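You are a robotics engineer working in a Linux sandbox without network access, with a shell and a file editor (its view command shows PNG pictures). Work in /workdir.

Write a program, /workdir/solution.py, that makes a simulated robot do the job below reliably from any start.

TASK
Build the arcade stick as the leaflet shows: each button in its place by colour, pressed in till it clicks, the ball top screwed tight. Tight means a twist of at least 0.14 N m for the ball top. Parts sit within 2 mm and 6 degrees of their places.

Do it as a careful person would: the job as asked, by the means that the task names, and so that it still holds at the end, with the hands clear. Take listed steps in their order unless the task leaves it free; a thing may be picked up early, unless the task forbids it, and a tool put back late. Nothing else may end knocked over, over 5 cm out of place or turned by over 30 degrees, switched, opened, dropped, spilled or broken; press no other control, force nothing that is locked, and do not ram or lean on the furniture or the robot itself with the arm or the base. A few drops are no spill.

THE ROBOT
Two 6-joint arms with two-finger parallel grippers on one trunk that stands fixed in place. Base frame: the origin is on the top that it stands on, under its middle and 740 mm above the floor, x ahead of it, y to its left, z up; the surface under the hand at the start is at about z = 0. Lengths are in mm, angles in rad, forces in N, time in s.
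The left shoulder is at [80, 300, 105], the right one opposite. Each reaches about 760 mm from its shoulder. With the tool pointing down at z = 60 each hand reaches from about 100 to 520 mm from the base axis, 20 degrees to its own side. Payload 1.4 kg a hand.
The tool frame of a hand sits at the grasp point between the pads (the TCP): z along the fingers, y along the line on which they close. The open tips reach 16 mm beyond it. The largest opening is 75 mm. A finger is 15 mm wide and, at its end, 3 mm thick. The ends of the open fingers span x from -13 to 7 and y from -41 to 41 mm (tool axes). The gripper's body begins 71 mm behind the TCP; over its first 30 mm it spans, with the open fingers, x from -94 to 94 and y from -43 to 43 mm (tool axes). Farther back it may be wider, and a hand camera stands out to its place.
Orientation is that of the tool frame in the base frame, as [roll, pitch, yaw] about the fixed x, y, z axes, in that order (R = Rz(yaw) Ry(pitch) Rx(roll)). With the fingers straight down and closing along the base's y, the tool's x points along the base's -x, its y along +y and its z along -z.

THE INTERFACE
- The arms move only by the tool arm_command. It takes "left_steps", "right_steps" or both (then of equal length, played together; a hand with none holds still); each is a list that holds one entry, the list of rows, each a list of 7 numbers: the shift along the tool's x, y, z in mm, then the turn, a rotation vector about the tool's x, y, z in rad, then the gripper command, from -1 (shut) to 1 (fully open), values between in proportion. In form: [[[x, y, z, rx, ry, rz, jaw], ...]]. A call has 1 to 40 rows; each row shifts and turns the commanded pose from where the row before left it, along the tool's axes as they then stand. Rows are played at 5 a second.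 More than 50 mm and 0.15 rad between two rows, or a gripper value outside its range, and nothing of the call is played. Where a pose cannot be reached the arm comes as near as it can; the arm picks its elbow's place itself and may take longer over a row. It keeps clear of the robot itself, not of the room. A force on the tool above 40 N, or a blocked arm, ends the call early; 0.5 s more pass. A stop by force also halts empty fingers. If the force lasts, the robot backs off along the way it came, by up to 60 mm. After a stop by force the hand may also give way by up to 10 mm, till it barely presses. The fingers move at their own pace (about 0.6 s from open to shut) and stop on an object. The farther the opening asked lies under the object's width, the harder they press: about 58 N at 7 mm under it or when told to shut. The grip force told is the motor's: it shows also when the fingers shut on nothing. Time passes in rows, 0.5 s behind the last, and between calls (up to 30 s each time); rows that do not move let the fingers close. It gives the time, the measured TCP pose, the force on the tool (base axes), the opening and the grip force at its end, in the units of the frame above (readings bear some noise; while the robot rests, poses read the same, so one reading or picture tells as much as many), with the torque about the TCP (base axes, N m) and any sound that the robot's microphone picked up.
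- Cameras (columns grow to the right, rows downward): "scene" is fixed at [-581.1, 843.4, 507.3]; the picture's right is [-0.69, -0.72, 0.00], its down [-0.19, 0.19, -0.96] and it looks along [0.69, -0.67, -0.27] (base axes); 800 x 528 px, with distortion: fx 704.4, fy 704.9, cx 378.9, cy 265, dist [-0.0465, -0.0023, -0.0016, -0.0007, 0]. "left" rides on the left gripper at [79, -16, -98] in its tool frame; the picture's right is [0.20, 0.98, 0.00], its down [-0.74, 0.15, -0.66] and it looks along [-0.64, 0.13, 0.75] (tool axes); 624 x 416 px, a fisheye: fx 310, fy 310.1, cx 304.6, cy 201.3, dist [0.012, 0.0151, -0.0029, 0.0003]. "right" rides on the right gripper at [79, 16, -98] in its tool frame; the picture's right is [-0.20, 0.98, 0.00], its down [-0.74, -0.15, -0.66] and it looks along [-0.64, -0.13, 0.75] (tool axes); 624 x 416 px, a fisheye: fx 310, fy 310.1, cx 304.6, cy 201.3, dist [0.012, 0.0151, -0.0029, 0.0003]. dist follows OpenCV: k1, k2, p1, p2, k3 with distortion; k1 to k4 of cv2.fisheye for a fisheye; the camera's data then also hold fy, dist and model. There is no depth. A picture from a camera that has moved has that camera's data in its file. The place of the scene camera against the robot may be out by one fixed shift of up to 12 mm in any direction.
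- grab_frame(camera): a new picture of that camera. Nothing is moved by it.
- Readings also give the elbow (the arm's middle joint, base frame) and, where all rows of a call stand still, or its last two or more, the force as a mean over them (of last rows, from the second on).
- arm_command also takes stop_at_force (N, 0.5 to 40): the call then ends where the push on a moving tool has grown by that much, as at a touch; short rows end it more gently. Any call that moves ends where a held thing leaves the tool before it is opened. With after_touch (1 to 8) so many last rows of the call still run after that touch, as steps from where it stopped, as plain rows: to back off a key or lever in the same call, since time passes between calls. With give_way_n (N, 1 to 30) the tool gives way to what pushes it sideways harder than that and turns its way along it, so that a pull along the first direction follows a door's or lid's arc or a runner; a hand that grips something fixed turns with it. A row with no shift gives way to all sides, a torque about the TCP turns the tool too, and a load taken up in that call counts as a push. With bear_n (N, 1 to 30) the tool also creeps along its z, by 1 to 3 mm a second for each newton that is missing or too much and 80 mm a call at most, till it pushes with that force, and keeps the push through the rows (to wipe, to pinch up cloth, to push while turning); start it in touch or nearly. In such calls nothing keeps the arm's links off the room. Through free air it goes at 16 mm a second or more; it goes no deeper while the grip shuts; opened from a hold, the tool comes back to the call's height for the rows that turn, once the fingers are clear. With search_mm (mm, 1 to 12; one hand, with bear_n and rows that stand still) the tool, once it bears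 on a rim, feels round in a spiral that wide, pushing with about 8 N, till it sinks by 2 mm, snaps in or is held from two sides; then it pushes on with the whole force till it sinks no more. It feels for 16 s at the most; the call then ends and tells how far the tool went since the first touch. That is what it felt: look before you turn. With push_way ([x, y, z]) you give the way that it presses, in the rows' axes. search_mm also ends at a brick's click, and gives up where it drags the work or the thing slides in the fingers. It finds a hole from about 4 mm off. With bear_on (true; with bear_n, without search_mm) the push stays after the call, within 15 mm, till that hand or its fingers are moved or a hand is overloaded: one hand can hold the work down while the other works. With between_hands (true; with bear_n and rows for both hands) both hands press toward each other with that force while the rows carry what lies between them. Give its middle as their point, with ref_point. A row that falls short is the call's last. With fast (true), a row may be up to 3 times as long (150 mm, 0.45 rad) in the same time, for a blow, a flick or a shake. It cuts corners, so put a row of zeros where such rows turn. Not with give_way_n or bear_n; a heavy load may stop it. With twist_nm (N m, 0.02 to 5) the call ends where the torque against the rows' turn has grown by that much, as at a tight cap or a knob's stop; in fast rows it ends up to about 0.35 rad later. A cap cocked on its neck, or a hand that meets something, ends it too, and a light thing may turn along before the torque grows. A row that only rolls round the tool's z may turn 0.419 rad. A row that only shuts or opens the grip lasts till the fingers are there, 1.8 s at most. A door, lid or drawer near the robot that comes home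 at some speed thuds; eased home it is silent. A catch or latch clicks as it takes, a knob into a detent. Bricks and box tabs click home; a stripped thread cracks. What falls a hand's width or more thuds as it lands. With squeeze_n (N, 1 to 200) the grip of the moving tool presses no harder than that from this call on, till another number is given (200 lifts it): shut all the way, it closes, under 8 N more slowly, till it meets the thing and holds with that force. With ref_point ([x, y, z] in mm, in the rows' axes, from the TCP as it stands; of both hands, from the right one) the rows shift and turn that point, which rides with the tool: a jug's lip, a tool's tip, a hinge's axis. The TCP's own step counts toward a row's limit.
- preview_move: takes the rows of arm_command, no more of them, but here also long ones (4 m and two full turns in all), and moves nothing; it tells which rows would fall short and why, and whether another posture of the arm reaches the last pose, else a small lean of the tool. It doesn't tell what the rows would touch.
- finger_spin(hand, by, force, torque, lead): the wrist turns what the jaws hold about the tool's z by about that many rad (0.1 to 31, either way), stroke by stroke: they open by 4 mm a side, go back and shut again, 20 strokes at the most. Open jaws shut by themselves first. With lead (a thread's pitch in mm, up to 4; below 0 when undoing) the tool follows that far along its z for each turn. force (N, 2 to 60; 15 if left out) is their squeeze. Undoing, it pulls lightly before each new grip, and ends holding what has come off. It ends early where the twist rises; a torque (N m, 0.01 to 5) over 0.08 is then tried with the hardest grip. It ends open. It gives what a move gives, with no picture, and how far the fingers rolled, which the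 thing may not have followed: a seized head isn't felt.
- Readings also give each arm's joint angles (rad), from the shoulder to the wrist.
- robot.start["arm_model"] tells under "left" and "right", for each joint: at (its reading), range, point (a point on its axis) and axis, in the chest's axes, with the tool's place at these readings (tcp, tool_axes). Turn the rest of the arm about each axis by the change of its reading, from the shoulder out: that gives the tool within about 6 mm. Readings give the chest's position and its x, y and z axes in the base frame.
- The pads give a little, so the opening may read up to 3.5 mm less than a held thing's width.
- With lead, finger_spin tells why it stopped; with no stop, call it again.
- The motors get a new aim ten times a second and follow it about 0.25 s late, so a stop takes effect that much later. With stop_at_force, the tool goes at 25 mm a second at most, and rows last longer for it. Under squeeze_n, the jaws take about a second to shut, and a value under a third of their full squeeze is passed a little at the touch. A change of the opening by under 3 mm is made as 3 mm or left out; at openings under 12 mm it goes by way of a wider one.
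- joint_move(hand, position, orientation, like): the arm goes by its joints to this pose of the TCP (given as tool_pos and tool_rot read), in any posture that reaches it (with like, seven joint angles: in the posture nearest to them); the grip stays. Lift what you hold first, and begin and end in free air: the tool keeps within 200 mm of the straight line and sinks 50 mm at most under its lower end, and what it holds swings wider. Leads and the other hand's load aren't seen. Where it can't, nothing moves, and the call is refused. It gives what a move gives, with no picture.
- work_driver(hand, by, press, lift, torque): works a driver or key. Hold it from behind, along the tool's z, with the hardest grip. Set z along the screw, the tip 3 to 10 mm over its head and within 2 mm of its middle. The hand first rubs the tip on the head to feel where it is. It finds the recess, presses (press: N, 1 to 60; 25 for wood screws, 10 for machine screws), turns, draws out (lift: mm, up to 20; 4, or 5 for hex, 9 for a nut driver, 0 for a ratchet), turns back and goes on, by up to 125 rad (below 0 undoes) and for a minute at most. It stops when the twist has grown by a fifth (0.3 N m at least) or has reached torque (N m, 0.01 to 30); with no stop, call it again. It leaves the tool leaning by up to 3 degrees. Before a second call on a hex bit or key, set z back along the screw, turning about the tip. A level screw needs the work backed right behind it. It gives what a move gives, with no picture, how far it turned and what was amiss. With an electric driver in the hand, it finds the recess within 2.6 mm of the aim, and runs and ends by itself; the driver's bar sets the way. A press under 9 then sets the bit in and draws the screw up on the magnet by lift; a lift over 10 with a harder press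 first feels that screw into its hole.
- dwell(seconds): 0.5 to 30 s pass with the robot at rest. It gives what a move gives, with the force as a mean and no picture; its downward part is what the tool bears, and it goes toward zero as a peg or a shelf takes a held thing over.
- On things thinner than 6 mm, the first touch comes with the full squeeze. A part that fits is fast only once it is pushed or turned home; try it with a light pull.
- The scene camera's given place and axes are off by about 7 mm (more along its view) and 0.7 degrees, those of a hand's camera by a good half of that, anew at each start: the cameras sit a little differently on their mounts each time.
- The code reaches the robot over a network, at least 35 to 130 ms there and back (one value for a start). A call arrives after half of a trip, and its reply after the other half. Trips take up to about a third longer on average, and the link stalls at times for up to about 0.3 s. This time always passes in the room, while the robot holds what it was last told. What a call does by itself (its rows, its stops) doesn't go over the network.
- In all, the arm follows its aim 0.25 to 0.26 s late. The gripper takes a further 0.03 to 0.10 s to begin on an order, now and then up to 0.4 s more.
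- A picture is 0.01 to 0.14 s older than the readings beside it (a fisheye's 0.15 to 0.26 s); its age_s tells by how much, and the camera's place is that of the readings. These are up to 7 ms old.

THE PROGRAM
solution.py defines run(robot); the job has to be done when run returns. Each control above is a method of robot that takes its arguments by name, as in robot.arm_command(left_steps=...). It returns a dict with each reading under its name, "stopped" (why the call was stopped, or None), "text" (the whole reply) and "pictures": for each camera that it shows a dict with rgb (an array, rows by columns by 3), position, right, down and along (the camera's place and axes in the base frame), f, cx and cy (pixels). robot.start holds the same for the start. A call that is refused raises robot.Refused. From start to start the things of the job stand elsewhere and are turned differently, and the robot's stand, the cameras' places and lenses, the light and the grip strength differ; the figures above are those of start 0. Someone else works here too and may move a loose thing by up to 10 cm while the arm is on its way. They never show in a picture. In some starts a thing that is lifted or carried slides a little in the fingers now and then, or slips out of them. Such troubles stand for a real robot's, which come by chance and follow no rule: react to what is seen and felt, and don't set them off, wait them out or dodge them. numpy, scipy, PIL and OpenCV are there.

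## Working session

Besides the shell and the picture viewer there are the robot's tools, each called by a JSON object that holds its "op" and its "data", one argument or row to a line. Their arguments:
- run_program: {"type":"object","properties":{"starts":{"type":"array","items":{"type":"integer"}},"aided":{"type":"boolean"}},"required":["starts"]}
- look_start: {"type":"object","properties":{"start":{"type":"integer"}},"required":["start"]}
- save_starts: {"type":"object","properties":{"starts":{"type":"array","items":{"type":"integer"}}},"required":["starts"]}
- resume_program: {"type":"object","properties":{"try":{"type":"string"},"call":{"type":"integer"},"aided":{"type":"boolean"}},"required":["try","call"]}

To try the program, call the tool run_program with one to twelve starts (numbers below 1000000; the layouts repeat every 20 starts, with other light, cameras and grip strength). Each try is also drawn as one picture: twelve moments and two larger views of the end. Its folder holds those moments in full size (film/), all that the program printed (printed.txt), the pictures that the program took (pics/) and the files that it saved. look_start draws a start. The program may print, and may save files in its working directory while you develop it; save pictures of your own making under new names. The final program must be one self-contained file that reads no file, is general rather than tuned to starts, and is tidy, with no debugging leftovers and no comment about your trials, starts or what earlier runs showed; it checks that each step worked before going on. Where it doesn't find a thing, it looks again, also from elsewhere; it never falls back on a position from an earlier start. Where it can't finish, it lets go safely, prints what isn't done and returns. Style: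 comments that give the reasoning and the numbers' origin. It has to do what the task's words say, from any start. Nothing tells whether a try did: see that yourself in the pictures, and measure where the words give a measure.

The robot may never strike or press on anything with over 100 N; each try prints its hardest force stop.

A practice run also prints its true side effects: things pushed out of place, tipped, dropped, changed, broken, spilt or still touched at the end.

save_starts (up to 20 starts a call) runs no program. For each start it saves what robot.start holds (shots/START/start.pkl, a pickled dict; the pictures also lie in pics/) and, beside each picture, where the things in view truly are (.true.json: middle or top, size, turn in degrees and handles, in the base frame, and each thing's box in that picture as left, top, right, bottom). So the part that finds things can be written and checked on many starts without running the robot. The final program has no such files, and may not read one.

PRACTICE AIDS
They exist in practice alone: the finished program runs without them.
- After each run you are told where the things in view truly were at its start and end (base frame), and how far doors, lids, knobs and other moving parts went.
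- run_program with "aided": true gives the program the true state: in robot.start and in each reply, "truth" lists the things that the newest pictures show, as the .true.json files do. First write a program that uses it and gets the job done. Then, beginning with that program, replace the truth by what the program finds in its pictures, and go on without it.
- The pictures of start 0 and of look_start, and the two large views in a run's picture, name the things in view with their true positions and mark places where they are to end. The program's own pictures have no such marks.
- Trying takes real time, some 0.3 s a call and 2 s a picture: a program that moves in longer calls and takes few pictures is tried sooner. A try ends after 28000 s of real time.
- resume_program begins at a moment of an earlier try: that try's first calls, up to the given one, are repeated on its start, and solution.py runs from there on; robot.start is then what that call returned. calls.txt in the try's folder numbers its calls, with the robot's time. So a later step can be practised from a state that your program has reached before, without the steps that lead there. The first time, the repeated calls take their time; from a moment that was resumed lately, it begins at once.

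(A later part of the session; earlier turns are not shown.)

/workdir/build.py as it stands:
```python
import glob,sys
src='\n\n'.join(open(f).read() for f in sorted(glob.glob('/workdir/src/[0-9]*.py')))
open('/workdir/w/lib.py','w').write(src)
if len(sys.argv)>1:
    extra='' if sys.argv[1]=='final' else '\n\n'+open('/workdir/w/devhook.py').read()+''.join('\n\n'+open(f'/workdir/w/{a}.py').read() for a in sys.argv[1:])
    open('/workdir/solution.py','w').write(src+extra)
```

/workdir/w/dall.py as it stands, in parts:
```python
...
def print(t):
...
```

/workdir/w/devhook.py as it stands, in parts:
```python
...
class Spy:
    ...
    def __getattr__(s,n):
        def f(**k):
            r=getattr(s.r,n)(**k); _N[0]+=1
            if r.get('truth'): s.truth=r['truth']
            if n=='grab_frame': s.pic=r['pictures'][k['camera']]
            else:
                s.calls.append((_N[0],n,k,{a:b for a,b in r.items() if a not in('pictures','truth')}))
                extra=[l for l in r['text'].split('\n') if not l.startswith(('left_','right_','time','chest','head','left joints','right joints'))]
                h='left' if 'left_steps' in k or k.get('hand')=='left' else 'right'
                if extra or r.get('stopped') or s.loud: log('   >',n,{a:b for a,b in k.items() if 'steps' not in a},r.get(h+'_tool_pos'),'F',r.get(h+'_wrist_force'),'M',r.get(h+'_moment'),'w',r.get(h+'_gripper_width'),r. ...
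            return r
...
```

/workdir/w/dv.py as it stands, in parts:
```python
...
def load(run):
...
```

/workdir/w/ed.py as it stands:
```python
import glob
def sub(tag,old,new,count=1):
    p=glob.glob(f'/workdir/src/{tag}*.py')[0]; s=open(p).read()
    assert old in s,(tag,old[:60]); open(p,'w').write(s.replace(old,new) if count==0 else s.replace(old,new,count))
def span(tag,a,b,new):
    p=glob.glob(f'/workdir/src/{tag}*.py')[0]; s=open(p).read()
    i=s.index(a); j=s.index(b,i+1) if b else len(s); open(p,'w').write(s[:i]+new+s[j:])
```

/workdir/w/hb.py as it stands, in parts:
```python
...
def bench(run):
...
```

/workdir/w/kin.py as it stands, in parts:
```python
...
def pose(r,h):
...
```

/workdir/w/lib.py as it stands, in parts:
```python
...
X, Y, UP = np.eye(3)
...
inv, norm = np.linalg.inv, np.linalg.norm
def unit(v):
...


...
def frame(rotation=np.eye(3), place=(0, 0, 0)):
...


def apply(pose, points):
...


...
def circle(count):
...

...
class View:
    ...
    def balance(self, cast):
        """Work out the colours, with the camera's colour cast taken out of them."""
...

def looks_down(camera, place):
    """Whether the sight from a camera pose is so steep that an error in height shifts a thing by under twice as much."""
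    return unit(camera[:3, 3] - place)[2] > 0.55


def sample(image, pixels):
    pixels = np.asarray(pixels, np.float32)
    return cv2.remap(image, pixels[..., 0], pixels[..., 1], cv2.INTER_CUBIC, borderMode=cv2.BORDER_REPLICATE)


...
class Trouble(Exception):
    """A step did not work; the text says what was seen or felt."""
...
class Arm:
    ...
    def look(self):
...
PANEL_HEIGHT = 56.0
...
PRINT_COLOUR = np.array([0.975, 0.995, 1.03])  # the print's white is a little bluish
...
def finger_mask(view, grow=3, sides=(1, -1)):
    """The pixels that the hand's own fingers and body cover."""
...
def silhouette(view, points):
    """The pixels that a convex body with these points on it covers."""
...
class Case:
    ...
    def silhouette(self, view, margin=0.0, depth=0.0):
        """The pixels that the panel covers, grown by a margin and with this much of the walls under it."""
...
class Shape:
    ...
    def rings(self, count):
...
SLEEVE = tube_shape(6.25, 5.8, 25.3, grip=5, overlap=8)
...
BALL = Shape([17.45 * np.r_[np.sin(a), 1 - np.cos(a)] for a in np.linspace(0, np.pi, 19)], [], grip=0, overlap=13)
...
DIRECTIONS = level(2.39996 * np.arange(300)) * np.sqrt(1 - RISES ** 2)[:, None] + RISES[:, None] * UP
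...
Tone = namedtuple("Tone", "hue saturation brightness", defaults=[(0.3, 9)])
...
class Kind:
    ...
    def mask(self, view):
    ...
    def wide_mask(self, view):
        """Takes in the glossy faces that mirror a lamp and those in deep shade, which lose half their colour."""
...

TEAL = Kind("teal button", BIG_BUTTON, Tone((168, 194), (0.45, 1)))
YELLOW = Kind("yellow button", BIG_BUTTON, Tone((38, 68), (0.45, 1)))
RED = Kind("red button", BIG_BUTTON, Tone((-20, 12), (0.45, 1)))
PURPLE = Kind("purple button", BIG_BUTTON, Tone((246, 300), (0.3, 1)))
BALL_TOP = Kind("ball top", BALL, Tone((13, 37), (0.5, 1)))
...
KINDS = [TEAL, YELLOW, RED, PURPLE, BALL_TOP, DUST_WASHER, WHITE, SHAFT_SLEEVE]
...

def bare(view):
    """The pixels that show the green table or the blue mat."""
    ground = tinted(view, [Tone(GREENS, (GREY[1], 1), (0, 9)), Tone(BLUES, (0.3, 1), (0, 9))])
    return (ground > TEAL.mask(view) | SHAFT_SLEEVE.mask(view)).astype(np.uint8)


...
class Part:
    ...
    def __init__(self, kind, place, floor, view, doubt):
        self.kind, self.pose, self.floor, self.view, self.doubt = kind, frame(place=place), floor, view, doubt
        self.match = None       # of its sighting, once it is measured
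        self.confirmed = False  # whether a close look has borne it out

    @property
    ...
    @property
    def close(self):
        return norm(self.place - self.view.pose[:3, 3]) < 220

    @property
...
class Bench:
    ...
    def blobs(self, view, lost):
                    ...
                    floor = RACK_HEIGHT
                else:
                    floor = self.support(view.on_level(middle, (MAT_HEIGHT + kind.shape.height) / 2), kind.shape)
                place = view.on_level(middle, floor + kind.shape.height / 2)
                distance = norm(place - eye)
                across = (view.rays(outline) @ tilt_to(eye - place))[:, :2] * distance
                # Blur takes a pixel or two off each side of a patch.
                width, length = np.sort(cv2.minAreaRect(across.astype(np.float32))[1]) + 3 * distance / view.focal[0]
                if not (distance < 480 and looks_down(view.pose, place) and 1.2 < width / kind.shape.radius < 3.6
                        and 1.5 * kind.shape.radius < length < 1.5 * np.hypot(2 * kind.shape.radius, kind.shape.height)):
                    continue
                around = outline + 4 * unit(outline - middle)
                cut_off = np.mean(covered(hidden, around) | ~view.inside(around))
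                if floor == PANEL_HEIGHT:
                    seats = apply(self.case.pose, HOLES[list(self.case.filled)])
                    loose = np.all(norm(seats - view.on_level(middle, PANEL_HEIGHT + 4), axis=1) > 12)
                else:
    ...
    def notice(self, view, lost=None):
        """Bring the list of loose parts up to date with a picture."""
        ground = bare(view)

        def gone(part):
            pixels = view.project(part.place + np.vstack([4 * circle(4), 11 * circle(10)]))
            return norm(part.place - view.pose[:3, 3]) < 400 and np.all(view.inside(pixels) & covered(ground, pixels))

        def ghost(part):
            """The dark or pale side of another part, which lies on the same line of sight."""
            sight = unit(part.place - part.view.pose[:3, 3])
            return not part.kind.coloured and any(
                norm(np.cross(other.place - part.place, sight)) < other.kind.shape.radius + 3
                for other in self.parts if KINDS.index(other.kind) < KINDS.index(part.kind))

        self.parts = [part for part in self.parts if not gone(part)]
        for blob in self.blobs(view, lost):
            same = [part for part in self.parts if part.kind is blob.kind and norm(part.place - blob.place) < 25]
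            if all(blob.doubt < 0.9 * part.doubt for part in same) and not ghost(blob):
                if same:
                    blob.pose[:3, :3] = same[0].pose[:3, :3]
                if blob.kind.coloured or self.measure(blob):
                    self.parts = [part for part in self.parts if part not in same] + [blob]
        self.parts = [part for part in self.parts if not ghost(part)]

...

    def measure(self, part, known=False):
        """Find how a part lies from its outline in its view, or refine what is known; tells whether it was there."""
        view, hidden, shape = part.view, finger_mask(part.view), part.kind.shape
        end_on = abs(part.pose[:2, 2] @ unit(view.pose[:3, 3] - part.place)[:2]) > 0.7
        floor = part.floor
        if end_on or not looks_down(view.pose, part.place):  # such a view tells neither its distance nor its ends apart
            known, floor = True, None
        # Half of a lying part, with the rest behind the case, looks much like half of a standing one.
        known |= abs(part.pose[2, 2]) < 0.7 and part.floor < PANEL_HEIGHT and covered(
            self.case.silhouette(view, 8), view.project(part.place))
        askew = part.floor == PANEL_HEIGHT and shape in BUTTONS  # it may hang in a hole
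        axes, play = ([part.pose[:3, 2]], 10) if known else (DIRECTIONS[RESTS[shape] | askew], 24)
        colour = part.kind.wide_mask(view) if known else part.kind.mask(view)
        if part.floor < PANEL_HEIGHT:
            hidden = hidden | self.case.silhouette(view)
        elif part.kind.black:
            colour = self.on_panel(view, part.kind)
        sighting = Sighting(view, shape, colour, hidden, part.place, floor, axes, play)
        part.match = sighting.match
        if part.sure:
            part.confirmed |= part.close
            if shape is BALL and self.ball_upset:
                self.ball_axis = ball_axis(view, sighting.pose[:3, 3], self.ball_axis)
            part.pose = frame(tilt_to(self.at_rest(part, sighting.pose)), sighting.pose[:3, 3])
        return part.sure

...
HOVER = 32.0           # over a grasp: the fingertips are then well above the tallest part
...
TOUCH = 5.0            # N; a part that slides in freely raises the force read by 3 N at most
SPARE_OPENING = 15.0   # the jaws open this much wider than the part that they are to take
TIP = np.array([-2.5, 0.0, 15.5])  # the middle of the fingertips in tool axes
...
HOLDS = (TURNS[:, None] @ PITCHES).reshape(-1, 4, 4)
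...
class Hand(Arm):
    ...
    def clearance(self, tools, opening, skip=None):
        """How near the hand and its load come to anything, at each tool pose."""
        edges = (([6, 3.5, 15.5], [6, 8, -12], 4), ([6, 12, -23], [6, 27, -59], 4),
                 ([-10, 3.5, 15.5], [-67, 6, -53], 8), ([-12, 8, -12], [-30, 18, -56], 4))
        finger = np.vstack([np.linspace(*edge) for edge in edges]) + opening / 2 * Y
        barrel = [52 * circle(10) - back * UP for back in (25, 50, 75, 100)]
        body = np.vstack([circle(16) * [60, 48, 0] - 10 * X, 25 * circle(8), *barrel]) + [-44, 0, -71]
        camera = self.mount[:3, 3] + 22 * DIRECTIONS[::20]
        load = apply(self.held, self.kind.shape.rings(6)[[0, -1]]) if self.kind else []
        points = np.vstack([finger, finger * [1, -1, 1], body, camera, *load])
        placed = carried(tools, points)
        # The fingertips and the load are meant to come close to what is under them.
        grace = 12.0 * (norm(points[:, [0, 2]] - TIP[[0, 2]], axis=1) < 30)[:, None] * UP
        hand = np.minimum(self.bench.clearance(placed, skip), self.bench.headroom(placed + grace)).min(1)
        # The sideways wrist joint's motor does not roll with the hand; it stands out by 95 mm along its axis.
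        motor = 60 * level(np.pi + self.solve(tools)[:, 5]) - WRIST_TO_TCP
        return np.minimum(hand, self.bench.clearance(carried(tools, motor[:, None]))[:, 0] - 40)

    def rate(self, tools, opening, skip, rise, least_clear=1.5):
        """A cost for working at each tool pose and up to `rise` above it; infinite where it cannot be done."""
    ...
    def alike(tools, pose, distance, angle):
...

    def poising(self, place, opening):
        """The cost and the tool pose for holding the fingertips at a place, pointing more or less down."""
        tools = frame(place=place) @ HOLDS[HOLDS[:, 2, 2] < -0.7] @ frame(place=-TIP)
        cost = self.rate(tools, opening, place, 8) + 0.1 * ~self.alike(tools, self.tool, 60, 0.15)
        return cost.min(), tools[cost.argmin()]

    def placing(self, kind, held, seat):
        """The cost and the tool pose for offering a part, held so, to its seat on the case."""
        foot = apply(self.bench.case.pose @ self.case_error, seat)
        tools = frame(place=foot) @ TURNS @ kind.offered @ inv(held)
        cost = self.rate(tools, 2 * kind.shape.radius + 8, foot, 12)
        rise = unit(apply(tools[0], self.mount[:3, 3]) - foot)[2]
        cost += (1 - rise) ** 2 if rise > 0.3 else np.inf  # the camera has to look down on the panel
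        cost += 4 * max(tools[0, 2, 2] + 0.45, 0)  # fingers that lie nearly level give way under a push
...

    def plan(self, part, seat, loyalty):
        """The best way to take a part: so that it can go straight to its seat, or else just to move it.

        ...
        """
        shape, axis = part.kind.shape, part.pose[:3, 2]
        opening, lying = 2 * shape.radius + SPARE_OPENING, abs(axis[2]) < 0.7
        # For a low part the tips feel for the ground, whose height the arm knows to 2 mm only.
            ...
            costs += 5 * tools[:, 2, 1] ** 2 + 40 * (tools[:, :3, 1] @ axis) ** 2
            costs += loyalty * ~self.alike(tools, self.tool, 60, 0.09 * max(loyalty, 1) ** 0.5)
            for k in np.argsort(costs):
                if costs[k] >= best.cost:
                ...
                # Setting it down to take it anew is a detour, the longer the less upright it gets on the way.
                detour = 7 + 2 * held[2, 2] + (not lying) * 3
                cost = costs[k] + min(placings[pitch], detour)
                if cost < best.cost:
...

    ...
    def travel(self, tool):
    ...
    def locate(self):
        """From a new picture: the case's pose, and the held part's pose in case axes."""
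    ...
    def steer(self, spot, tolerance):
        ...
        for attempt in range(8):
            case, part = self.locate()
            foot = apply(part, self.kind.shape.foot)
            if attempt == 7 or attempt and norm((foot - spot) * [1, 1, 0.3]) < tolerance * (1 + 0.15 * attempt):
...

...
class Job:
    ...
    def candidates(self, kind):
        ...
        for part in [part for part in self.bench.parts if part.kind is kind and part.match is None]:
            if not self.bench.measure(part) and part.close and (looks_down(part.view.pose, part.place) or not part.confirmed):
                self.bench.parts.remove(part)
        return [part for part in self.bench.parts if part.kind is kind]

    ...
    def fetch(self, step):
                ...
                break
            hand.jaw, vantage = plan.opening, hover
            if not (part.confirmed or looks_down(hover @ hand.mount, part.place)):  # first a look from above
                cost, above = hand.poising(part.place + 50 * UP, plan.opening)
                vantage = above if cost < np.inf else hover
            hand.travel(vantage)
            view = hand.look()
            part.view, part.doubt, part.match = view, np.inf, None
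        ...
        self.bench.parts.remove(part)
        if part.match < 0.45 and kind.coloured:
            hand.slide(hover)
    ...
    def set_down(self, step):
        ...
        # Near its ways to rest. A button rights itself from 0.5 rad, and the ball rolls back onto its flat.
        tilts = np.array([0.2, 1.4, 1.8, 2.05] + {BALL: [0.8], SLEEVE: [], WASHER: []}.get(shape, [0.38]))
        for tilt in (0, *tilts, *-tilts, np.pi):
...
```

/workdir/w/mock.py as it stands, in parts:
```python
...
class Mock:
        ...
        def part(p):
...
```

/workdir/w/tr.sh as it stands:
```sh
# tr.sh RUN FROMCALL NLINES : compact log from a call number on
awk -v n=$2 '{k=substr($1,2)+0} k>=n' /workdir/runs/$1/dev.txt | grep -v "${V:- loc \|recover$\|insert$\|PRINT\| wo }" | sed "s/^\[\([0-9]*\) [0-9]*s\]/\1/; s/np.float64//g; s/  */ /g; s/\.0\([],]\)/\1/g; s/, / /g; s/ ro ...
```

View /workdir/w/o.png

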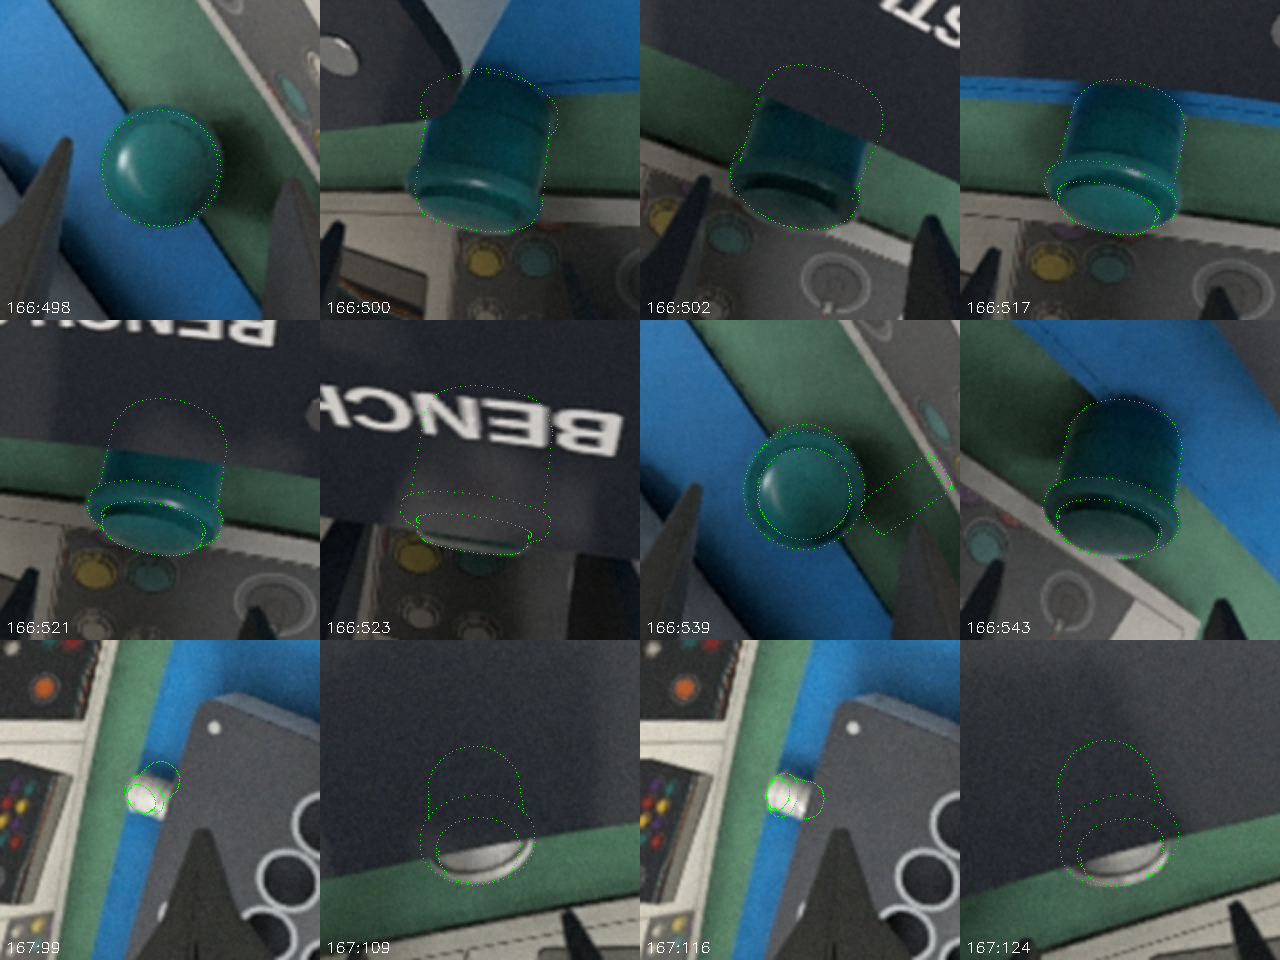

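```bash
cd /workdir/w; cat > /tmp/e.py <<'E'
from ed import *
span('20','def looks_down(camera','def sample(image','')
sub('60','''

def bare(view):''','''
CLOSE = 220.0  # a look from nearer than this tells a part from a shadow, and how it lies
STEEP = 0.55   # the sine of a sight at which an error in a thing's height shifts it by under twice as much


def bare(view):''')
sub('60','looks_down(view.pose, place)','unit(eye - place)[2] > STEEP')
sub('60','''        self.match = None       # of its sighting, once it is measured
        self.confirmed = False  # whether a close look has borne it out
''','''        self.match = None     # of its sighting in that view, once it is measured
        self.proved = np.inf  # the least distance from which it has been seen for sure
''')
sub('60','''    def close(self):
        return norm(self.place - self.view.pose[:3, 3]) < 220
''','''    def eye(self):
        return self.view.pose[:3, 3]

    @property
    def lying(self):
        return abs(self.pose[2, 2]) < 0.7
''')
sub('60','sight = unit(part.place - part.view.pose[:3, 3])','sight = unit(part.place - part.eye)')
sub('60','blob.pose[:3, :3] = same[0].pose[:3, :3]','blob.pose[:3, :3], blob.proved = same[0].pose[:3, :3], same[0].proved')
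span('60','''    def measure(self, part, known=False):''','''        askew = ''','''    def hidden(self, part, eyes):
        """The share of a part that the case hides from each of these eyes."""
        points = part.place + 0.8 * min(part.kind.shape.radius, part.kind.shape.height / 2) * DIRECTIONS[::20]
        lines = points[:, None] + np.arange(0, 150, 5)[:, None] * unit(eyes[..., None, :] - points)[..., None, :]
        return ((self.floor(lines) == PANEL_HEIGHT) & (lines[..., 2] < PANEL_HEIGHT)).any(-1).mean(-1)

    def poorly_seen(self, part, eyes):
        """Whether each eye sees too little of a part to tell how it lies: from low down, end on or past the case."""
        sights = unit(eyes - part.place)
        end_on = np.abs(sights @ part.pose[:3, 2]) > (0.7 if part.lying else 0.93)
        return (sights[..., 2] < STEEP) | end_on | (self.hidden(part, eyes) > 0.15)

    def measure(self, part, known=False):
        """Find how a part lies from its outline in its view, or refine what is known; tells whether it was there."""
        view, hidden, shape = part.view, finger_mask(part.view), part.kind.shape
        poor = self.poorly_seen(part, part.eye) and part.proved < np.inf
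        floor = None if unit(part.eye - part.place)[2] < (0.7 if poor and part.lying else STEEP) else part.floor
        known = known or poor or floor is None
''')
sub('60','part.match = sighting.match\n','part.match = sighting.match * (self.hidden(part, part.eye) < 0.7)\n')
sub('60','part.confirmed |= part.close','part.proved = min(part.proved, norm(part.place - part.eye))')
span('80','''            if not self.bench.measure(part) and part.close''','''                self.bench.parts.remove(part)''','''            excused = part.proved < CLOSE and self.bench.poorly_seen(part, part.eye)
            if not self.bench.measure(part) and norm(part.place - part.eye) < CLOSE and not excused:
''')
span('80','''            hand.jaw, vantage = plan.opening, hover''','''            view = hand.look()''','''            hand.jaw, vantage = plan.opening, hover
            if part.proved > CLOSE and self.bench.poorly_seen(part, hand.eyes(hover)):  # first a better look
                cost, above = hand.poising(part.place + 60 * UP, plan.opening, part)
                vantage = above if cost < np.inf else hover
            hand.travel(vantage)
''')
sub('80','if part.match < 0.45 and kind.coloured:','if part.match < 0.45 and kind.coloured and self.bench.hidden(part, part.eye) < 0.5:')
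span('70','''    def poising(self''','''    def placing(self''','''    def eyes(self, tools):
        return (tools @ self.mount)[..., :3, 3]

    def poising(self, place, opening, part=None):
        """The cost and the tool pose for holding the fingertips at a place, with a good view of the part if any."""
        tools = frame(place=place) @ HOLDS[HOLDS[:, 2, 2] < -0.7] @ frame(place=-TIP)
        cost = self.rate(tools, opening, place, 8) + 0.1 * ~self.alike(tools, self.tool, 60, 0.15)
        if part:
            cost += 3 * self.bench.poorly_seen(part, self.eyes(tools)) + 6 * self.bench.hidden(part, self.eyes(tools))
        return cost.min(), tools[cost.argmin()]

''')
sub('70','''            costs += loyalty * ~self.alike(tools, self.tool, 60, 0.09 * max(loyalty, 1) ** 0.5)
            for k''','''            costs += 3 * self.bench.hidden(part, self.eyes(tools) + HOVER / 2 * UP)
            costs += loyalty * ~self.alike(tools, self.tool, 60, 0.09 * max(loyalty, 1) ** 0.5)
            for k''')
sub('70','opening, lying = 2 * shape.radius + SPARE_OPENING, abs(axis[2]) < 0.7','opening, lying = 2 * shape.radius + SPARE_OPENING, part.lying')
E
PYTHONPATH=. python3 /tmp/e.py; cd ..; python3 build.py; cd w; cat > h9.py <<'E'
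"""hue/sat/brightness of pixels inside true button outlines, white balanced"""
from dv import *; from lib import *
S=pickle.load(open('/tmp/ms.pkl','rb')); WB=pickle.load(open('/tmp/wb.pkl','rb')); R={}; G=[]; F={}
for run,v,r,p in S[::2]:
    if (run,v['h']) not in WB or not r['sure']: continue
    kind=[k for k in KINDS if k.name==r['kind']][0]; V=view(v).balance(WB[run,v['h']][:3]/PRINT_COLOUR)
    m=cv2.erode(silhouette(V,apply(r['raw'],kind.shape.rings(16))),np.ones((7,7)))>finger_mask(V)
    R.setdefault(kind.name,[]).append(np.stack([t[m] for t in V.tones],1)[::7]); F.setdefault(kind.name,[]).append([kind.mask(V)[m].mean(),kind.wide_mask(V)[m].mean()])
    g=cv2.erode(bare(V),np.ones((7,7)))>0; G.append(np.stack([t[g] for t in V.tones],1)[::300])
for k in R:
    A=np.vstack(R[k]); A[:,0]=(A[:,0]+40)%360-40; print(k,np.percentile(A,[2,10,50,90,98],0).T.round(2).tolist(),'fill',np.percentile(F[k],[0,10,50],0).T.round(2).tolist())
G=np.vstack(G)
for n,A in(('table',G[G[:,0]<180]),('mat',G[G[:,0]>180])): print(n,np.percentile(A,[.5,10,50,90,99.5],0).T.round(2).tolist())
E
python3 h9.py
```

```text
white button [[20.83, 38.7, 163.44, 214.76, 225.09], [0.0, 0.01, 0.04, 0.36, 0.5], [0.46, 0.75, 1.13, 1.6, 1.83]] fill [[0.34, 0.59, 0.84], [0.34, 0.59, 0.84]]
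teal button [[176.11, 181.09, 183.68, 198.22, 202.71], [0.28, 0.46, 0.68, 0.89, 0.93], [0.37, 0.51, 0.79, 1.1, 1.34]] fill [[0.39, 0.54, 0.73], [0.57, 0.63, 0.79]]
yellow button [[44.91, 46.37, 48.24, 60.12, 96.7], [0.17, 0.39, 0.77, 0.84, 0.91], [0.5, 0.67, 1.28, 1.88, 2.09]] fill [[0.66, 0.76, 0.85], [0.8, 0.87, 0.93]]
purple button [[220.58, 233.33, 266.02, 269.41, 271.76], [0.2, 0.31, 0.51, 0.6, 0.69], [0.38, 0.5, 0.77, 1.2, 1.44]] fill [[0.36, 0.66, 0.77], [0.57, 0.72, 0.81]]
red button [[-32.11, -4.67, 1.45, 229.59, 308.8], [0.21, 0.31, 0.72, 0.81, 0.87], [0.37, 0.5, 1.03, 1.59, 1.75]] fill [[0.54, 0.62, 0.8], [0.59, 0.65, 0.81]]
table [[140.99, 145.56, 149.57, 152.69, 155.96], [0.24, 0.29, 0.31, 0.33, 0.35], [0.56, 0.84, 1.1, 1.25, 1.44]]
mat [[199.32, 205.53, 206.68, 207.97, 213.11], [0.42, 0.7, 0.76, 0.8, 0.85], [0.56, 0.96, 1.41, 1.62, 1.81]]
```

```bash
cd /workdir/w; cat > /tmp/e.py <<'E'
from ed import *
sub('50','Tone((168, 194)','Tone((168, 197)')
sub('50','Tone((246, 300)','Tone((240, 300)')
E
PYTHONPATH=. python3 /tmp/e.py; cd ..; for s in 160 165; do grep -B3 "force on the tool\|above 40\|blocked" runs/025_start$s/dev.txt | head -5 | cut -c1-210; done; n=$(grep "===== shaft" runs/025_start160/dev.txt | sed 's/^\[\([0-9]*\).*/\1/'); W=110 sh w/tr.sh 025_start160 $n 40 | sed '/FAILED/q'; for s in 161 162; do echo; n=$(grep "===== ball" runs/025_start$s/dev.txt | sed 's/^\[\([0-9]*\).*/\1/'); W=110 sh w/tr.sh 025_start$s $n 24| tail -n +6; done
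```

```text
[493 870s]   loc 0.53 foot [1.3, -1.6, 7.3] slid [0.2, 0.0, -0.0] tilt 1/2 err [1.1, 0.8, 1.5] Fz 23.2
[495 874s]   loc 0.55 foot [1.4, -1.5, 7.0] slid [0.3, 0.1, -0.0] tilt 1/2 err [1.6, 0.1, 2.2] Fz 24.5
[497 877s]   loc 0.52 foot [1.3, -2.1, 8.5] slid [0.2, 0.0, -0.1] tilt 1/2 err [0.4, -0.2, 1.7] Fz 29.2
[498 880s]    > arm_command {} [322.1, -88.3, 87.7] F [-8.2, -1.0, 15.8] M [1.28, 1.34, 0.65] w 31.0 58.1 ['stops so far: 1, the hardest at 42 N', 'stopped in row 7 (right hand): the force on the tool passed it
[499 881s]    > arm_command {} [322.1, -89.4, 84.9] F [-11.6, 0.3, 24.8] M [2.03, 2.09, 1.03] w 31.0 57.8 ['stops so far: 1, the hardest at 42 N'] 
[658 1067s]  meas dust  v658 d132 True 1.51 [249.0, 305.0, 12.0] tilt 0/0 err [-0.7, -0.4, -0.0]
[658 1068s]  meas shaft v658 d148 True 1.50 [251.0, 239.0, 17.0] tilt 1/0 err [-1.2, -0.6, -0.3]
[660 1070s]  meas shaft v660 d132 False 1.15 [251.0, 239.0, 17.0] tilt 0/0 err [-1.2, -0.6, -0.3]
[661 1071s]    > arm_command {'squeeze_n': 20} [247.4, 244.8, 27.0] F [1.3, 0.4, 0.4] M [0.02, -0.03, 0.03] w 12.2 6.0 ['stops so far: 1, the hardest at 40 N', 'stopped in row 1 (left hand): the force on the to
--
559 > [314.3 -121.4 98.7] F [-1.5 2.8 -1.4] M [0 0.01 0] w 0.0 43.8 ['stops so far: 1 the hardest at 42 N'] 
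559 pressed
559 ===== shaft sleeve None t 960.5
559 travel L [189 159 70] pitch 0.30 j6 0.3
560 > [188 155.1 72.5] F [-0.4 1.3 0.1] M [-0.01 -0.01 0.01] w 28.1 0.3 ['stops so far: 1 the hardest at 42 N'
561 meas dust v561 d197 True 1.60 [245 206 12] tilt 0/0 err [1 1.7 -0]
561 meas shaft v561 d171 True 1.82 [194 155 6] tilt 89/90 err [1.1 1.3 0.1]
561 travel L [183 155 47] pitch 0.65 j6 1.1
562 > [180.1 148.5 49] F [-0.2 -0.2 0.8] M [-0.01 -0.01 0] w 28.1 0.2 ['stops so far: 1 the hardest at 42 N'] 
563 meas shaft v563 d148 True 1.69 [194 156 7] tilt 90/90 err [1.6 0.9 0.8]
564 > [180.1 149.7 18.4] F [-5.7 1.5 14.9] M [-0.14 0.03 -0.06] w 27.8 0.0 ['stops so far: 1 the hardest at 42
565 meas shaft v565 d137 False 1.16 [194 156 7] tilt 88/90 err [1.6 0.9 0.8]
566 > arm_command {'squeeze_n': 20} [181.4 147.2 18.2] F [-3.7 2.2 11.2] M [-0.02 0.06 -0.03] w 11.5 20.7 ['st
567 > [180.4 150.2 49.6] F [-0.5 0.7 -0.6] M [-0.02 0.03 0.02] w 11.5 20.6 ['stops so far: 1 the hardest at 42
568 grip 11.5 moved [-0.1 -0.1 2.2] 0.84 [-0.6 -0.1 12.2] [0.78 -0 -0.63] F [-0.5 0.7 -0.6]
569 > [276.4 124.8 163.8] F [-0.5 0.6 -0.8] M [-0.01 0.03 0.02] w 52.0 0.0 ['heard: thud' 'stops so far: 1 the
569 DROPPED at [279 128 165]
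569 TROUBLE in insert dropped on purpose
570 > [137.2 23.2 251.6] F [0.9 0.9 -1.5] M [0.01 -0.03 -0.01] w 52.0 0.1 ['stops so far: 1 the hardest at 42 
571 > [236.1 22.4 249.9] F [-0.3 0.3 0.8] M [-0.03 0.01 0] w 0.0 33.2 ['stops so far: 1 the hardest at 42 N'] 
572 meas shaft v572 d368 True 1.54 [267 202 10] tilt 94/90 err [0.6 0.6 0.3]
573 > [313.8 86.9 252.4] F [-0.1 1.8 -1.4] M [-0.01 -0.03 0.03] w 0.0 33.3 ['stops so far: 1 the hardest at 42
575 > [366.7 170.9 251.7] F [-1.1 0.4 -1.9] M [0.01 -0.01 0.04] w 0.0 33.0 ['stops so far: 1 the hardest at 42
577 > [389.4 262.4 248.4] F [0.7 -1 1.5] M [0.03 0.03 0.01] w 0.0 32.6 ['stops so far: 1 the hardest at 42 N']
579 > [386.5 367.6 250.7] F [-1 -0.9 0.3] M [0 -0.02 0.01] w 0.0 33.6 ['stops so far: 1 the hardest at 42 N'] 
581 > [343.8 473.2 248.9] F [-0.7 0.7 0.7] M [-0.02 0 0.03] w 0.0 33.2 ['stops so far: 1 the hardest at 42 N']
582 travel L [340 77 130] pitch 0.30 j6 -0.1
583 > [340.7 73.8 136.1] F [-0.8 -0.4 0.1] M [0.01 0.01 -0.02] w 50.5 0.0 ['stops so far: 1 the hardest at 42 
584 in_place False [-81. 218. -46.]
584 travel L [266 202 53] pitch 0.20 j6 0.3
585 > [270.4 197.8 54.3] F [-0.1 1 0.8] M [-0.05 0.01 0.02] w 35.5 0.0 ['stops so far: 1 the hardest at 42 N']
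586 meas dust v586 d139 True 1.43 [244 206 12] tilt 1/0 err [0.5 1.3 -0.2]
586 SEARCH
587 > [137 22.5 252.1] F [0 1.7 -2.3] M [-0.01 -0.01 0.02] w 35.5 0.1 ['stops so far: 1 the hardest at 42 N'] 
588 > [236.2 23 252.2] F [-0.7 1.5 -1.1] M [-0.05 0.05 0.03] w 0.0 0.1 ['stops so far: 1 the hardest at 42 N']
589 meas shaft v589 d369 True 1.52 [267 202 10] tilt 84/90 err [0.5 0.7 0.3]
590 > [316.2 87.5 250.9] F [0.2 0.9 0] M [0 -0.04 0.03] w 0.0 0.2 ['stops so far: 1 the hardest at 42 N'] 
592 > [365.7 171.3 251.1] F [0.4 -0.5 -0.7] M [-0.04 -0.04 0] w 0.0 0.1 ['stops so far: 1 the hardest at 42 N'
594 > [390.5 263.4 251.4] F [-1.1 -0.2 -2] M [0.04 -0.03 -0.01] w 0.0 0.2 ['stops so far: 1 the hardest at 42 
596 > [385.2 366.2 251] F [1 -0.5 1.2] M [-0.01 0.02 0] w 0.0 0.2 ['stops so far: 1 the hardest at 42 N'] 

627 meas ball v627 d133 True 1.86 [367 -204 21] tilt 0/0 err [0.1 1.7 -0.3]
630 grip 33.0 moved [-0.1 0.2 0.1] 0.9 [-2.9 0.2 5.5] [-0.3 -0 -0.96] F [0.3 0.1 0.3]
631 DROPPED at [387 -112 155]
631 TROUBLE in insert dropped on purpose
644 travel R [341 67 129] pitch 0.30 j6 -0.2
646 ball None 0.09 [ 28. -175. -36.] Mz 
646 in_place False [ 28. -175. -36.]
646 meas ball v638 d347 True 1.72 [377 -189 21] tilt 0/122 err [1.8 -0.7 0.5]
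646 travel R [370 -190 85] pitch 0.30 j6 -0.1
648 meas ball v648 d175 True 1.74 [376 -190 21] tilt 0/122 err [-0.9 0.4 1.1]
648 travel R [376 -194 55] pitch 0.50 j6 1.3
650 meas ball v650 d147 True 1.74 [376 -191 21] tilt 0/122 err [-0.1 0.8 1]
652 meas ball v652 d132 True 1.82 [376 -190 21] tilt 0/122 err [0.2 1 0.5]
655 grip 33.0 moved [2.5 -0.3 1.2] 0.88 [-4.5 -0.3 4.6] [-0.48 -0 -0.88] F [0.2 0 -1.4]
655 travel R [345 66 121] pitch 0.50 j6 0.6
734 TROUBLE in insert it does not go into its place
734 set_down
734 travel R [149 5 51] pitch 0.50 j6 -0.0
739 travel R [342 65 129] pitch 0.40 j6 0.4

731 meas ball v731 d125 True 1.72 [376 -201 19] tilt 0/0 err [-1.3 1.8 -1.5]
734 grip 33.1 moved [0.7 -0.2 0.5] 0.87 [-1.8 -0.2 4.1] [-0.39 -0 -0.92] F [0.1 0.3 -2.1]
735 DROPPED at [387 -21 156]
735 TROUBLE in insert dropped on purpose
748 travel R [347 69 129] pitch 0.40 j6 -0.1
750 ball None 0.13 [156. 4. -39.] Mz 
750 in_place False [156. 4. -39.]
750 meas ball v740 d413 True 1.58 [510 -9 19] tilt 0/88 err [0.8 2.4 2.1]
750 travel R [502 -14 82] pitch 0.50 j6 -0.0
752 meas ball v752 d166 True 1.82 [511 -9 19] tilt 0/88 err [-1.6 -0.1 1.6]
752 travel R [511 -12 51] pitch 0.60 j6 1.0
754 meas ball v754 d136 True 1.74 [513 -9 18] tilt 0/88 err [-0.5 -0.5 0.8]
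756 meas ball v756 d125 True 1.69 [513 -9 17] tilt 0/88 err [-0.6 -0.4 -0.2]
759 grip 32.5 moved [3.2 -0.1 -1] 0.71 [-3.1 -0.1 7.8] [-0.57 -0 -0.82] F [-0.1 0.1 -1]
759 travel R [353 68 124] pitch 0.60 j6 0.7
848 TROUBLE in insert it does not go into its place
848 set_down
848 travel R [149 5 54] pitch 0.60 j6 0.1
853 travel R [350 68 129] pitch 0.40 j6 0.4
```

```bash
cd /workdir; sed -i "s/'left joints','right joints'))\]/'left joints','right joints','stops so far'))]/" w/devhook.py; export V="loc \|recover$\|insert$\|PRINT\| wo \|N'\] *$"; W=105 sh w/tr.sh 025_start160 460 14; echo; V="zzz\|N'\] *$" W=130 sh w/tr.sh 025_start160 480 5; echo; W=105 sh w/tr.sh 025_start165 661 8; echo;  W=105 sh w/tr.sh 025_start161 739 22; echo;  W=105 sh w/tr.sh 025_start162 853 14
```

```text
470 travel R [319 -90 95] pitch 0.30 j6 0.1
472 in_place False [ 17. -33. -8.]
472 meas yello v462 d357 True 1.75 [237 -224 20] tilt 84/85 err [0.3 0.7 -0.5]
472 travel R [231 -225 84] pitch 0.20 j6 -0.1
474 meas yello v474 d174 True 1.78 [238 -224 20] tilt 85/85 err [0.1 -0.9 -0.1]
474 travel R [244 -239 58] pitch 0.59 j6 2.0
476 meas yello v476 d152 True 1.92 [236 -224 21] tilt 86/85 err [-0.4 2.1 1.3]
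476 travel R [242 -239 59] pitch 0.59 j6 2.0
478 meas yello v478 d153 True 1.75 [235 -224 21] tilt 90/85 err [0.5 1.9 0.6]
480 meas yello v480 d139 True 1.67 [236 -224 21] tilt 86/85 err [0.4 1.7 0.9]
483 grip 31.0 moved [-0.2 0.1 0.7] 0.9 [-9.3 0.1 12.3] [0.78 0 -0.62] F [-0.4 -0.4 -0.4]
483 travel R [320 -83 97] pitch -0.90 j6 1.4
498 > [322.1 -88.3 87.7] F [-8.2 -1 15.8] M [1.28 1.34 0.65] w 31.0 58.1 ['stops so far: 1 the hardest at
499 TROUBLE in insert the right arm stopped: stopped in row 7 (right hand): the force on the tool passed 

480 meas yello v480 d139 True 1.67 [236 -224 21] tilt 86/85 err [0.4 1.7 0.9]
483 grip 31.0 moved [-0.2 0.1 0.7] 0.9 [-9.3 0.1 12.3] [0.78 0 -0.62] F [-0.4 -0.4 -0.4]
483 insert
483 travel R [320 -83 97] pitch -0.90 j6 1.4
485 loc 0.53 foot [4.4 -3.8 8.2] slid [0.2 0.1 -0] tilt 1/2 err [0.8 0.3 1.4] Fz -0.3

661 > arm_command {'squeeze_n': 20} [247.4 244.8 27] F [1.3 0.4 0.4] M [0.02 -0.03 0.03] w 12.2 6.0 ['sto
665 TROUBLE in pick_up the left arm stopped: stopped in row 1 (left hand): the force on the tool passed i
670 meas shaft v670 d347 True 1.35 [252 238 17] tilt 0/0 err [1.3 0.9 -0.4]
678 travel L [343 173 130] pitch 0.30 j6 0.4
680 in_place False [-102. 155. -39.]
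680 travel L [253 236 61] pitch -0.00 j6 1.9
682 meas shaft v682 d163 True 1.33 [250 242 17] tilt 1/0 err [2.9 1.3 -0.3]
682 travel L [251 240 61] pitch -0.00 j6 1.9

739 travel R [342 65 129] pitch 0.40 j6 0.4
741 ball None 0.05 [-199. 25. -40.] Mz 
741 in_place False [-199. 25. -40.]
741 meas ball v739 d145 True 1.70 [149 9 17] tilt 0/122 err [-0.4 1.2 1.2]
741 travel R [148 6 52] pitch 0.34 j6 -0.0
743 meas ball v743 d153 True 1.82 [149 10 16] tilt 0/122 err [0.6 1.1 -0.2]
745 meas ball v745 d131 True 1.90 [150 10 16] tilt 179/122 err [0.3 0.8 0.5]
748 grip 33.0 moved [-0.7 -0.2 -0.6] 0.9 [-2.1 -0.2 3.7] [0.34 -0 0.94] F [-0.8 -0.4 -0.7]
748 NOT DIRECT
748 set_down
748 travel R [149 7 52] pitch 0.35 j6 -0.0
753 meas ball v753 d150 True 1.85 [150 10 16] tilt 0/122 err [1.1 0.7 0.2]
753 travel R [149 7 52] pitch 0.34 j6 -0.0
755 meas ball v755 d152 True 1.86 [150 9 16] tilt 0/122 err [0.8 0.1 -0.1]
757 meas ball v757 d130 True 1.91 [149 9 17] tilt 177/122 err [0.3 1.3 0.6]
760 grip 33.0 moved [-0.6 -0.2 -0.5] 0.9 [-1.6 -0.2 3.3] [0.34 -0 0.94] F [0.7 0.1 -0.5]
760 NOT DIRECT
760 set_down
760 travel R [149 8 52] pitch 0.34 j6 -0.0
765 meas ball v765 d149 True 1.84 [150 10 17] tilt 0/122 err [1.6 1 0.9]
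765 travel R [149 7 52] pitch 0.34 j6 -0.0
767 meas ball v767 d151 True 1.86 [150 10 16] tilt 0/122 err [0.9 0.4 0.2]

853 travel R [350 68 129] pitch 0.40 j6 0.4
855 ball None 0.06 [-207. 22. -39.] Mz 
855 in_place False [-207. 22. -39.]
855 SEARCH
868 meas ball v858 d355 True 1.83 [151 9 17] tilt 0/88 err [-1.1 -1 0.1]
868 travel R [150 6 52] pitch 0.34 j6 0.1
870 meas ball v870 d139 True 1.86 [151 10 16] tilt 0/88 err [1.5 -0.5 -0.7]
870 travel R [150 7 52] pitch 0.34 j6 0.1
872 meas ball v872 d145 True 1.79 [151 10 16] tilt 0/88 err [1.4 -0.7 -1]
874 meas ball v874 d124 True 1.88 [150 10 17] tilt 177/88 err [1.1 -0.5 0]
877 grip 32.8 moved [-1 0.1 -0.3] 0.89 [-0.6 0.1 4.1] [0.34 0 0.94] F [0.3 -0.6 -1.8]
877 NOT DIRECT
877 set_down
877 travel R [150 8 53] pitch 0.34 j6 0.1
```

```bash
cd /workdir/w; cat > /tmp/e.py <<'E'
from ed import *
sub('70','''        body = np.vstack([circle(16) * [60, 48, 0] - 10 * X, 25 * circle(8), *barrel]) + [-44, 0, -71]''','''        face = [share * (circle(int(20 * share)) * [60, 48, 0] - 10 * X) for share in (0.4, 0.6, 0.8, 1)]
        body = np.vstack(face + barrel) + [-44, 0, -71]''')
sub('70','''                detour = 7 + 2 * held[2, 2] + (not lying) * 3
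''','''                # To be tipped onto its side, an upside-down part has to be taken at a good slant.
                detour = 7 + 2 * held[2, 2] + (not lying) * 3 + 8 * max(held[2, 2] - 0.7, 0)
''')
sub('80','{BALL: [0.8], SLEEVE','{BALL: [0.8, 2.4], SLEEVE')
sub('70','''            case, part = self.locate()
            foot = apply(part''','''            if self.push > 3 * TOUCH:
                self.failed.append(self.tool)
                raise Trouble("the hand rests on something")
            case, part = self.locate()
            foot = apply(part''')
E
PYTHONPATH=. python3 /tmp/e.py; cd ..; python3 build.py trace drop dall; grep -h "PRINT" runs/025_*/dev.txt | sed 's/^\[[0-9]* [0-9]*s\] PRINT //; s/^[a-z]* button/button/; s/row [0-9]*//; s/left\|right//g' | cut -c1-80 | sort | uniq -c | sort -rn; grep -c "NOT DIRECT" runs/025_*/dev.txt | tr '\n' ' '; grep -h LEANS runs/025_*/dev.txt | awk '{d=$NF-$(NF-2); if (d>4||d<-4) print}' | cut -c1-140; grep -h LEANS runs/025_*/dev.txt | wc -l; cd w; (python3 h5.py 0 2 & python3 h5.py 1 2; wait) 2>&1 | tail -5 | cut -c1-600
```

```text
     59 button: dropped on purpose
     10 shaft sleeve: dropped on purpose
     10 dust washer: dropped on purpose
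     10 ball top: dropped on purpose
     10 The arcade stick is built.
      7 button: the  arm stopped: out of reach
      7 button: none is to be seen where a hand can take it
      4 button: it does not go into its place
      3 button: the jaws stand at 28 mm
      3 button: it is not between the fingers
      2 shaft sleeve: none is to be seen where a hand can take it
      2 button: the jaws stand at 17 mm
      2 button: the jaws stand at 0 mm
      2 ball top: none is to be seen where a hand can take it
      2 ball top: it does not go into its place
      1 shaft sleeve: the  arm stopped: stopped in  ( hand): the force on the tool passe
      1 shaft sleeve: the  arm stopped: out of reach
      1 dust washer: the jaws stand at 0 mm
      1 dust washer: it is never where it was last seen
      1 dust washer: held as it is, it cannot be brought to its place
      1 button: the jaws stand at 26 mm
      1 button: the  arm stopped: stopped in  ( hand): the held thing  the tool; the com
      1 button: the  arm stopped: stopped in  ( hand): the force on the tool passed its 
      1 button: it is not seen in its place
      1 button: held as it is, it cannot be brought to its place
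      1 ball top: it is not between the fingers
      1 ball top: held as it is, it cannot be brought to its place
runs/025_start160/dev.txt:5 runs/025_start161/dev.txt:22 runs/025_start162/dev.txt:25 runs/025_start163/dev.txt:8 runs/025_start164/dev.txt:5 runs/025_start165/dev.txt:3 runs/025_start166/dev.txt:6 runs/025_start167/dev.txt:2 runs/025_start168/dev.txt:1 runs/025_start169/dev.txt:8 [149 321s]  LEANS white button [0.46, 0.6, 0.56, 0.54, 0.46, 0.46, 0.47, 0.48, 0.68, 0.66] true 1 now 14
[173 355s]  LEANS white button [0.33, 0.41, 0.35, 0.39, 0.56, 0.33, 0.26, 0.5, 0.66, 0.67] true 85 now 67
[542 974s]  LEANS teal button [0.65, 0.63, 0.57, 0.59, 0.59, 0.65, 0.76, 0.67, 0.62, 0.54] true 14 now 5
[437 843s]  LEANS yellow button [0.3, 0.3, 0.6, 0.36, 0.43, 0.3, 0.41, 0.41, 0.49, 0.37] true 89 now 98
[472 834s]  LEANS purple button [0.44, 0.41, 0.41, 0.48, 0.48, 0.44, 0.45, 0.45, 0.51, 0.44] true 17 now 27
[416 680s]  LEANS purple button [0.51, 0.35, 0.33, 0.43, 0.5, 0.51, 0.44, 0.3, 0.25, 0.34] true 36 now 9
[768 1236s]  LEANS yellow button [0.21, 0.19, 0.38, 0.19, 0.16, 0.21, 0.17, 0.2, 0.22, 0.22] true 5 now 0
[943 1493s]  LEANS teal button [0.36, 0.36, 0.4, 0.44, 0.47, 0.36, 0.41, 0.38, 0.33, 0.64] true 75 now 67
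[1115 1744s]  LEANS teal button [0.19, 0.16, 0.17, 0.18, 0.13, 0.19, 0.16, 0.19, 0.16, 0.17] true 5 now 0
[174 344s]  LEANS white button [0.29, 0.33, 0.37, 0.38, 0.28, 0.29, 0.42, 0.71, 0.6, 0.36] true 85 now 76
[188 387s]  LEANS white button [0.41, 0.47, 0.45, 0.4, 0.4, 0.41, 0.35, 0.31, 0.36, 0.39] true 177 now 170
[481 874s]  LEANS yellow button [0.37, 0.19, 0.21, 0.37, 0.29, 0.37, 0.42, 0.9, 0.82, 0.62] true 85 now 76
[145 294s]  LEANS white button [0.36, 0.25, 0.22, 0.24, 0.34, 0.36, 0.25, 0.25, 0.63, 0.61] true 84 now 71
[97 211s]  LEANS white button [0.53, 0.48, 0.63, 0.75, 0.71, 0.53, 0.64, 0.64, 0.7, 0.58] true 0 now 9
[181 465s]  LEANS white button [0.49, 0.38, 0.24, 0.17, 0.3, 0.49, 0.31, 0.19, 0.12, 0.14] true 6 now 85
58
400 9 18/101:210 pur 10/17 m1.49 b7 | 18/106:110 tea 0/17 m1.55 b3 | 23/148:192 pur 8/15 m1.33 b6 | 24/150:314 red 0/15 m1.50 b3 | 24/151:62 whi 0/0 m1.14 b-65 | 24/154:377 pur 0/35 m0.31 b-127 | 24/154:499 pur 43/35 m1.36 b-115 | 24/158:166 tea 0/14 m1.33 b7 | 24/159:371 pur 178/168 m1.66 b38
400 8 18/106:297 tea 0/0 m0.86 b56 | 18/118:110 tea 21/14 m1.42 b7 | 23/143:321 pur 168/180 m1.61 b-81 | 23/149:221 yel 94/85 m1.86 b14 | 24/152:107 whi 0/91 m1.31 b-17 | 24/154:405 pur 37/30 m1.48 b-130 | 24/159:295 pur 19/12 m1.60 b9 | 24/159:447 pur 0/85 m0.87 b59
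```

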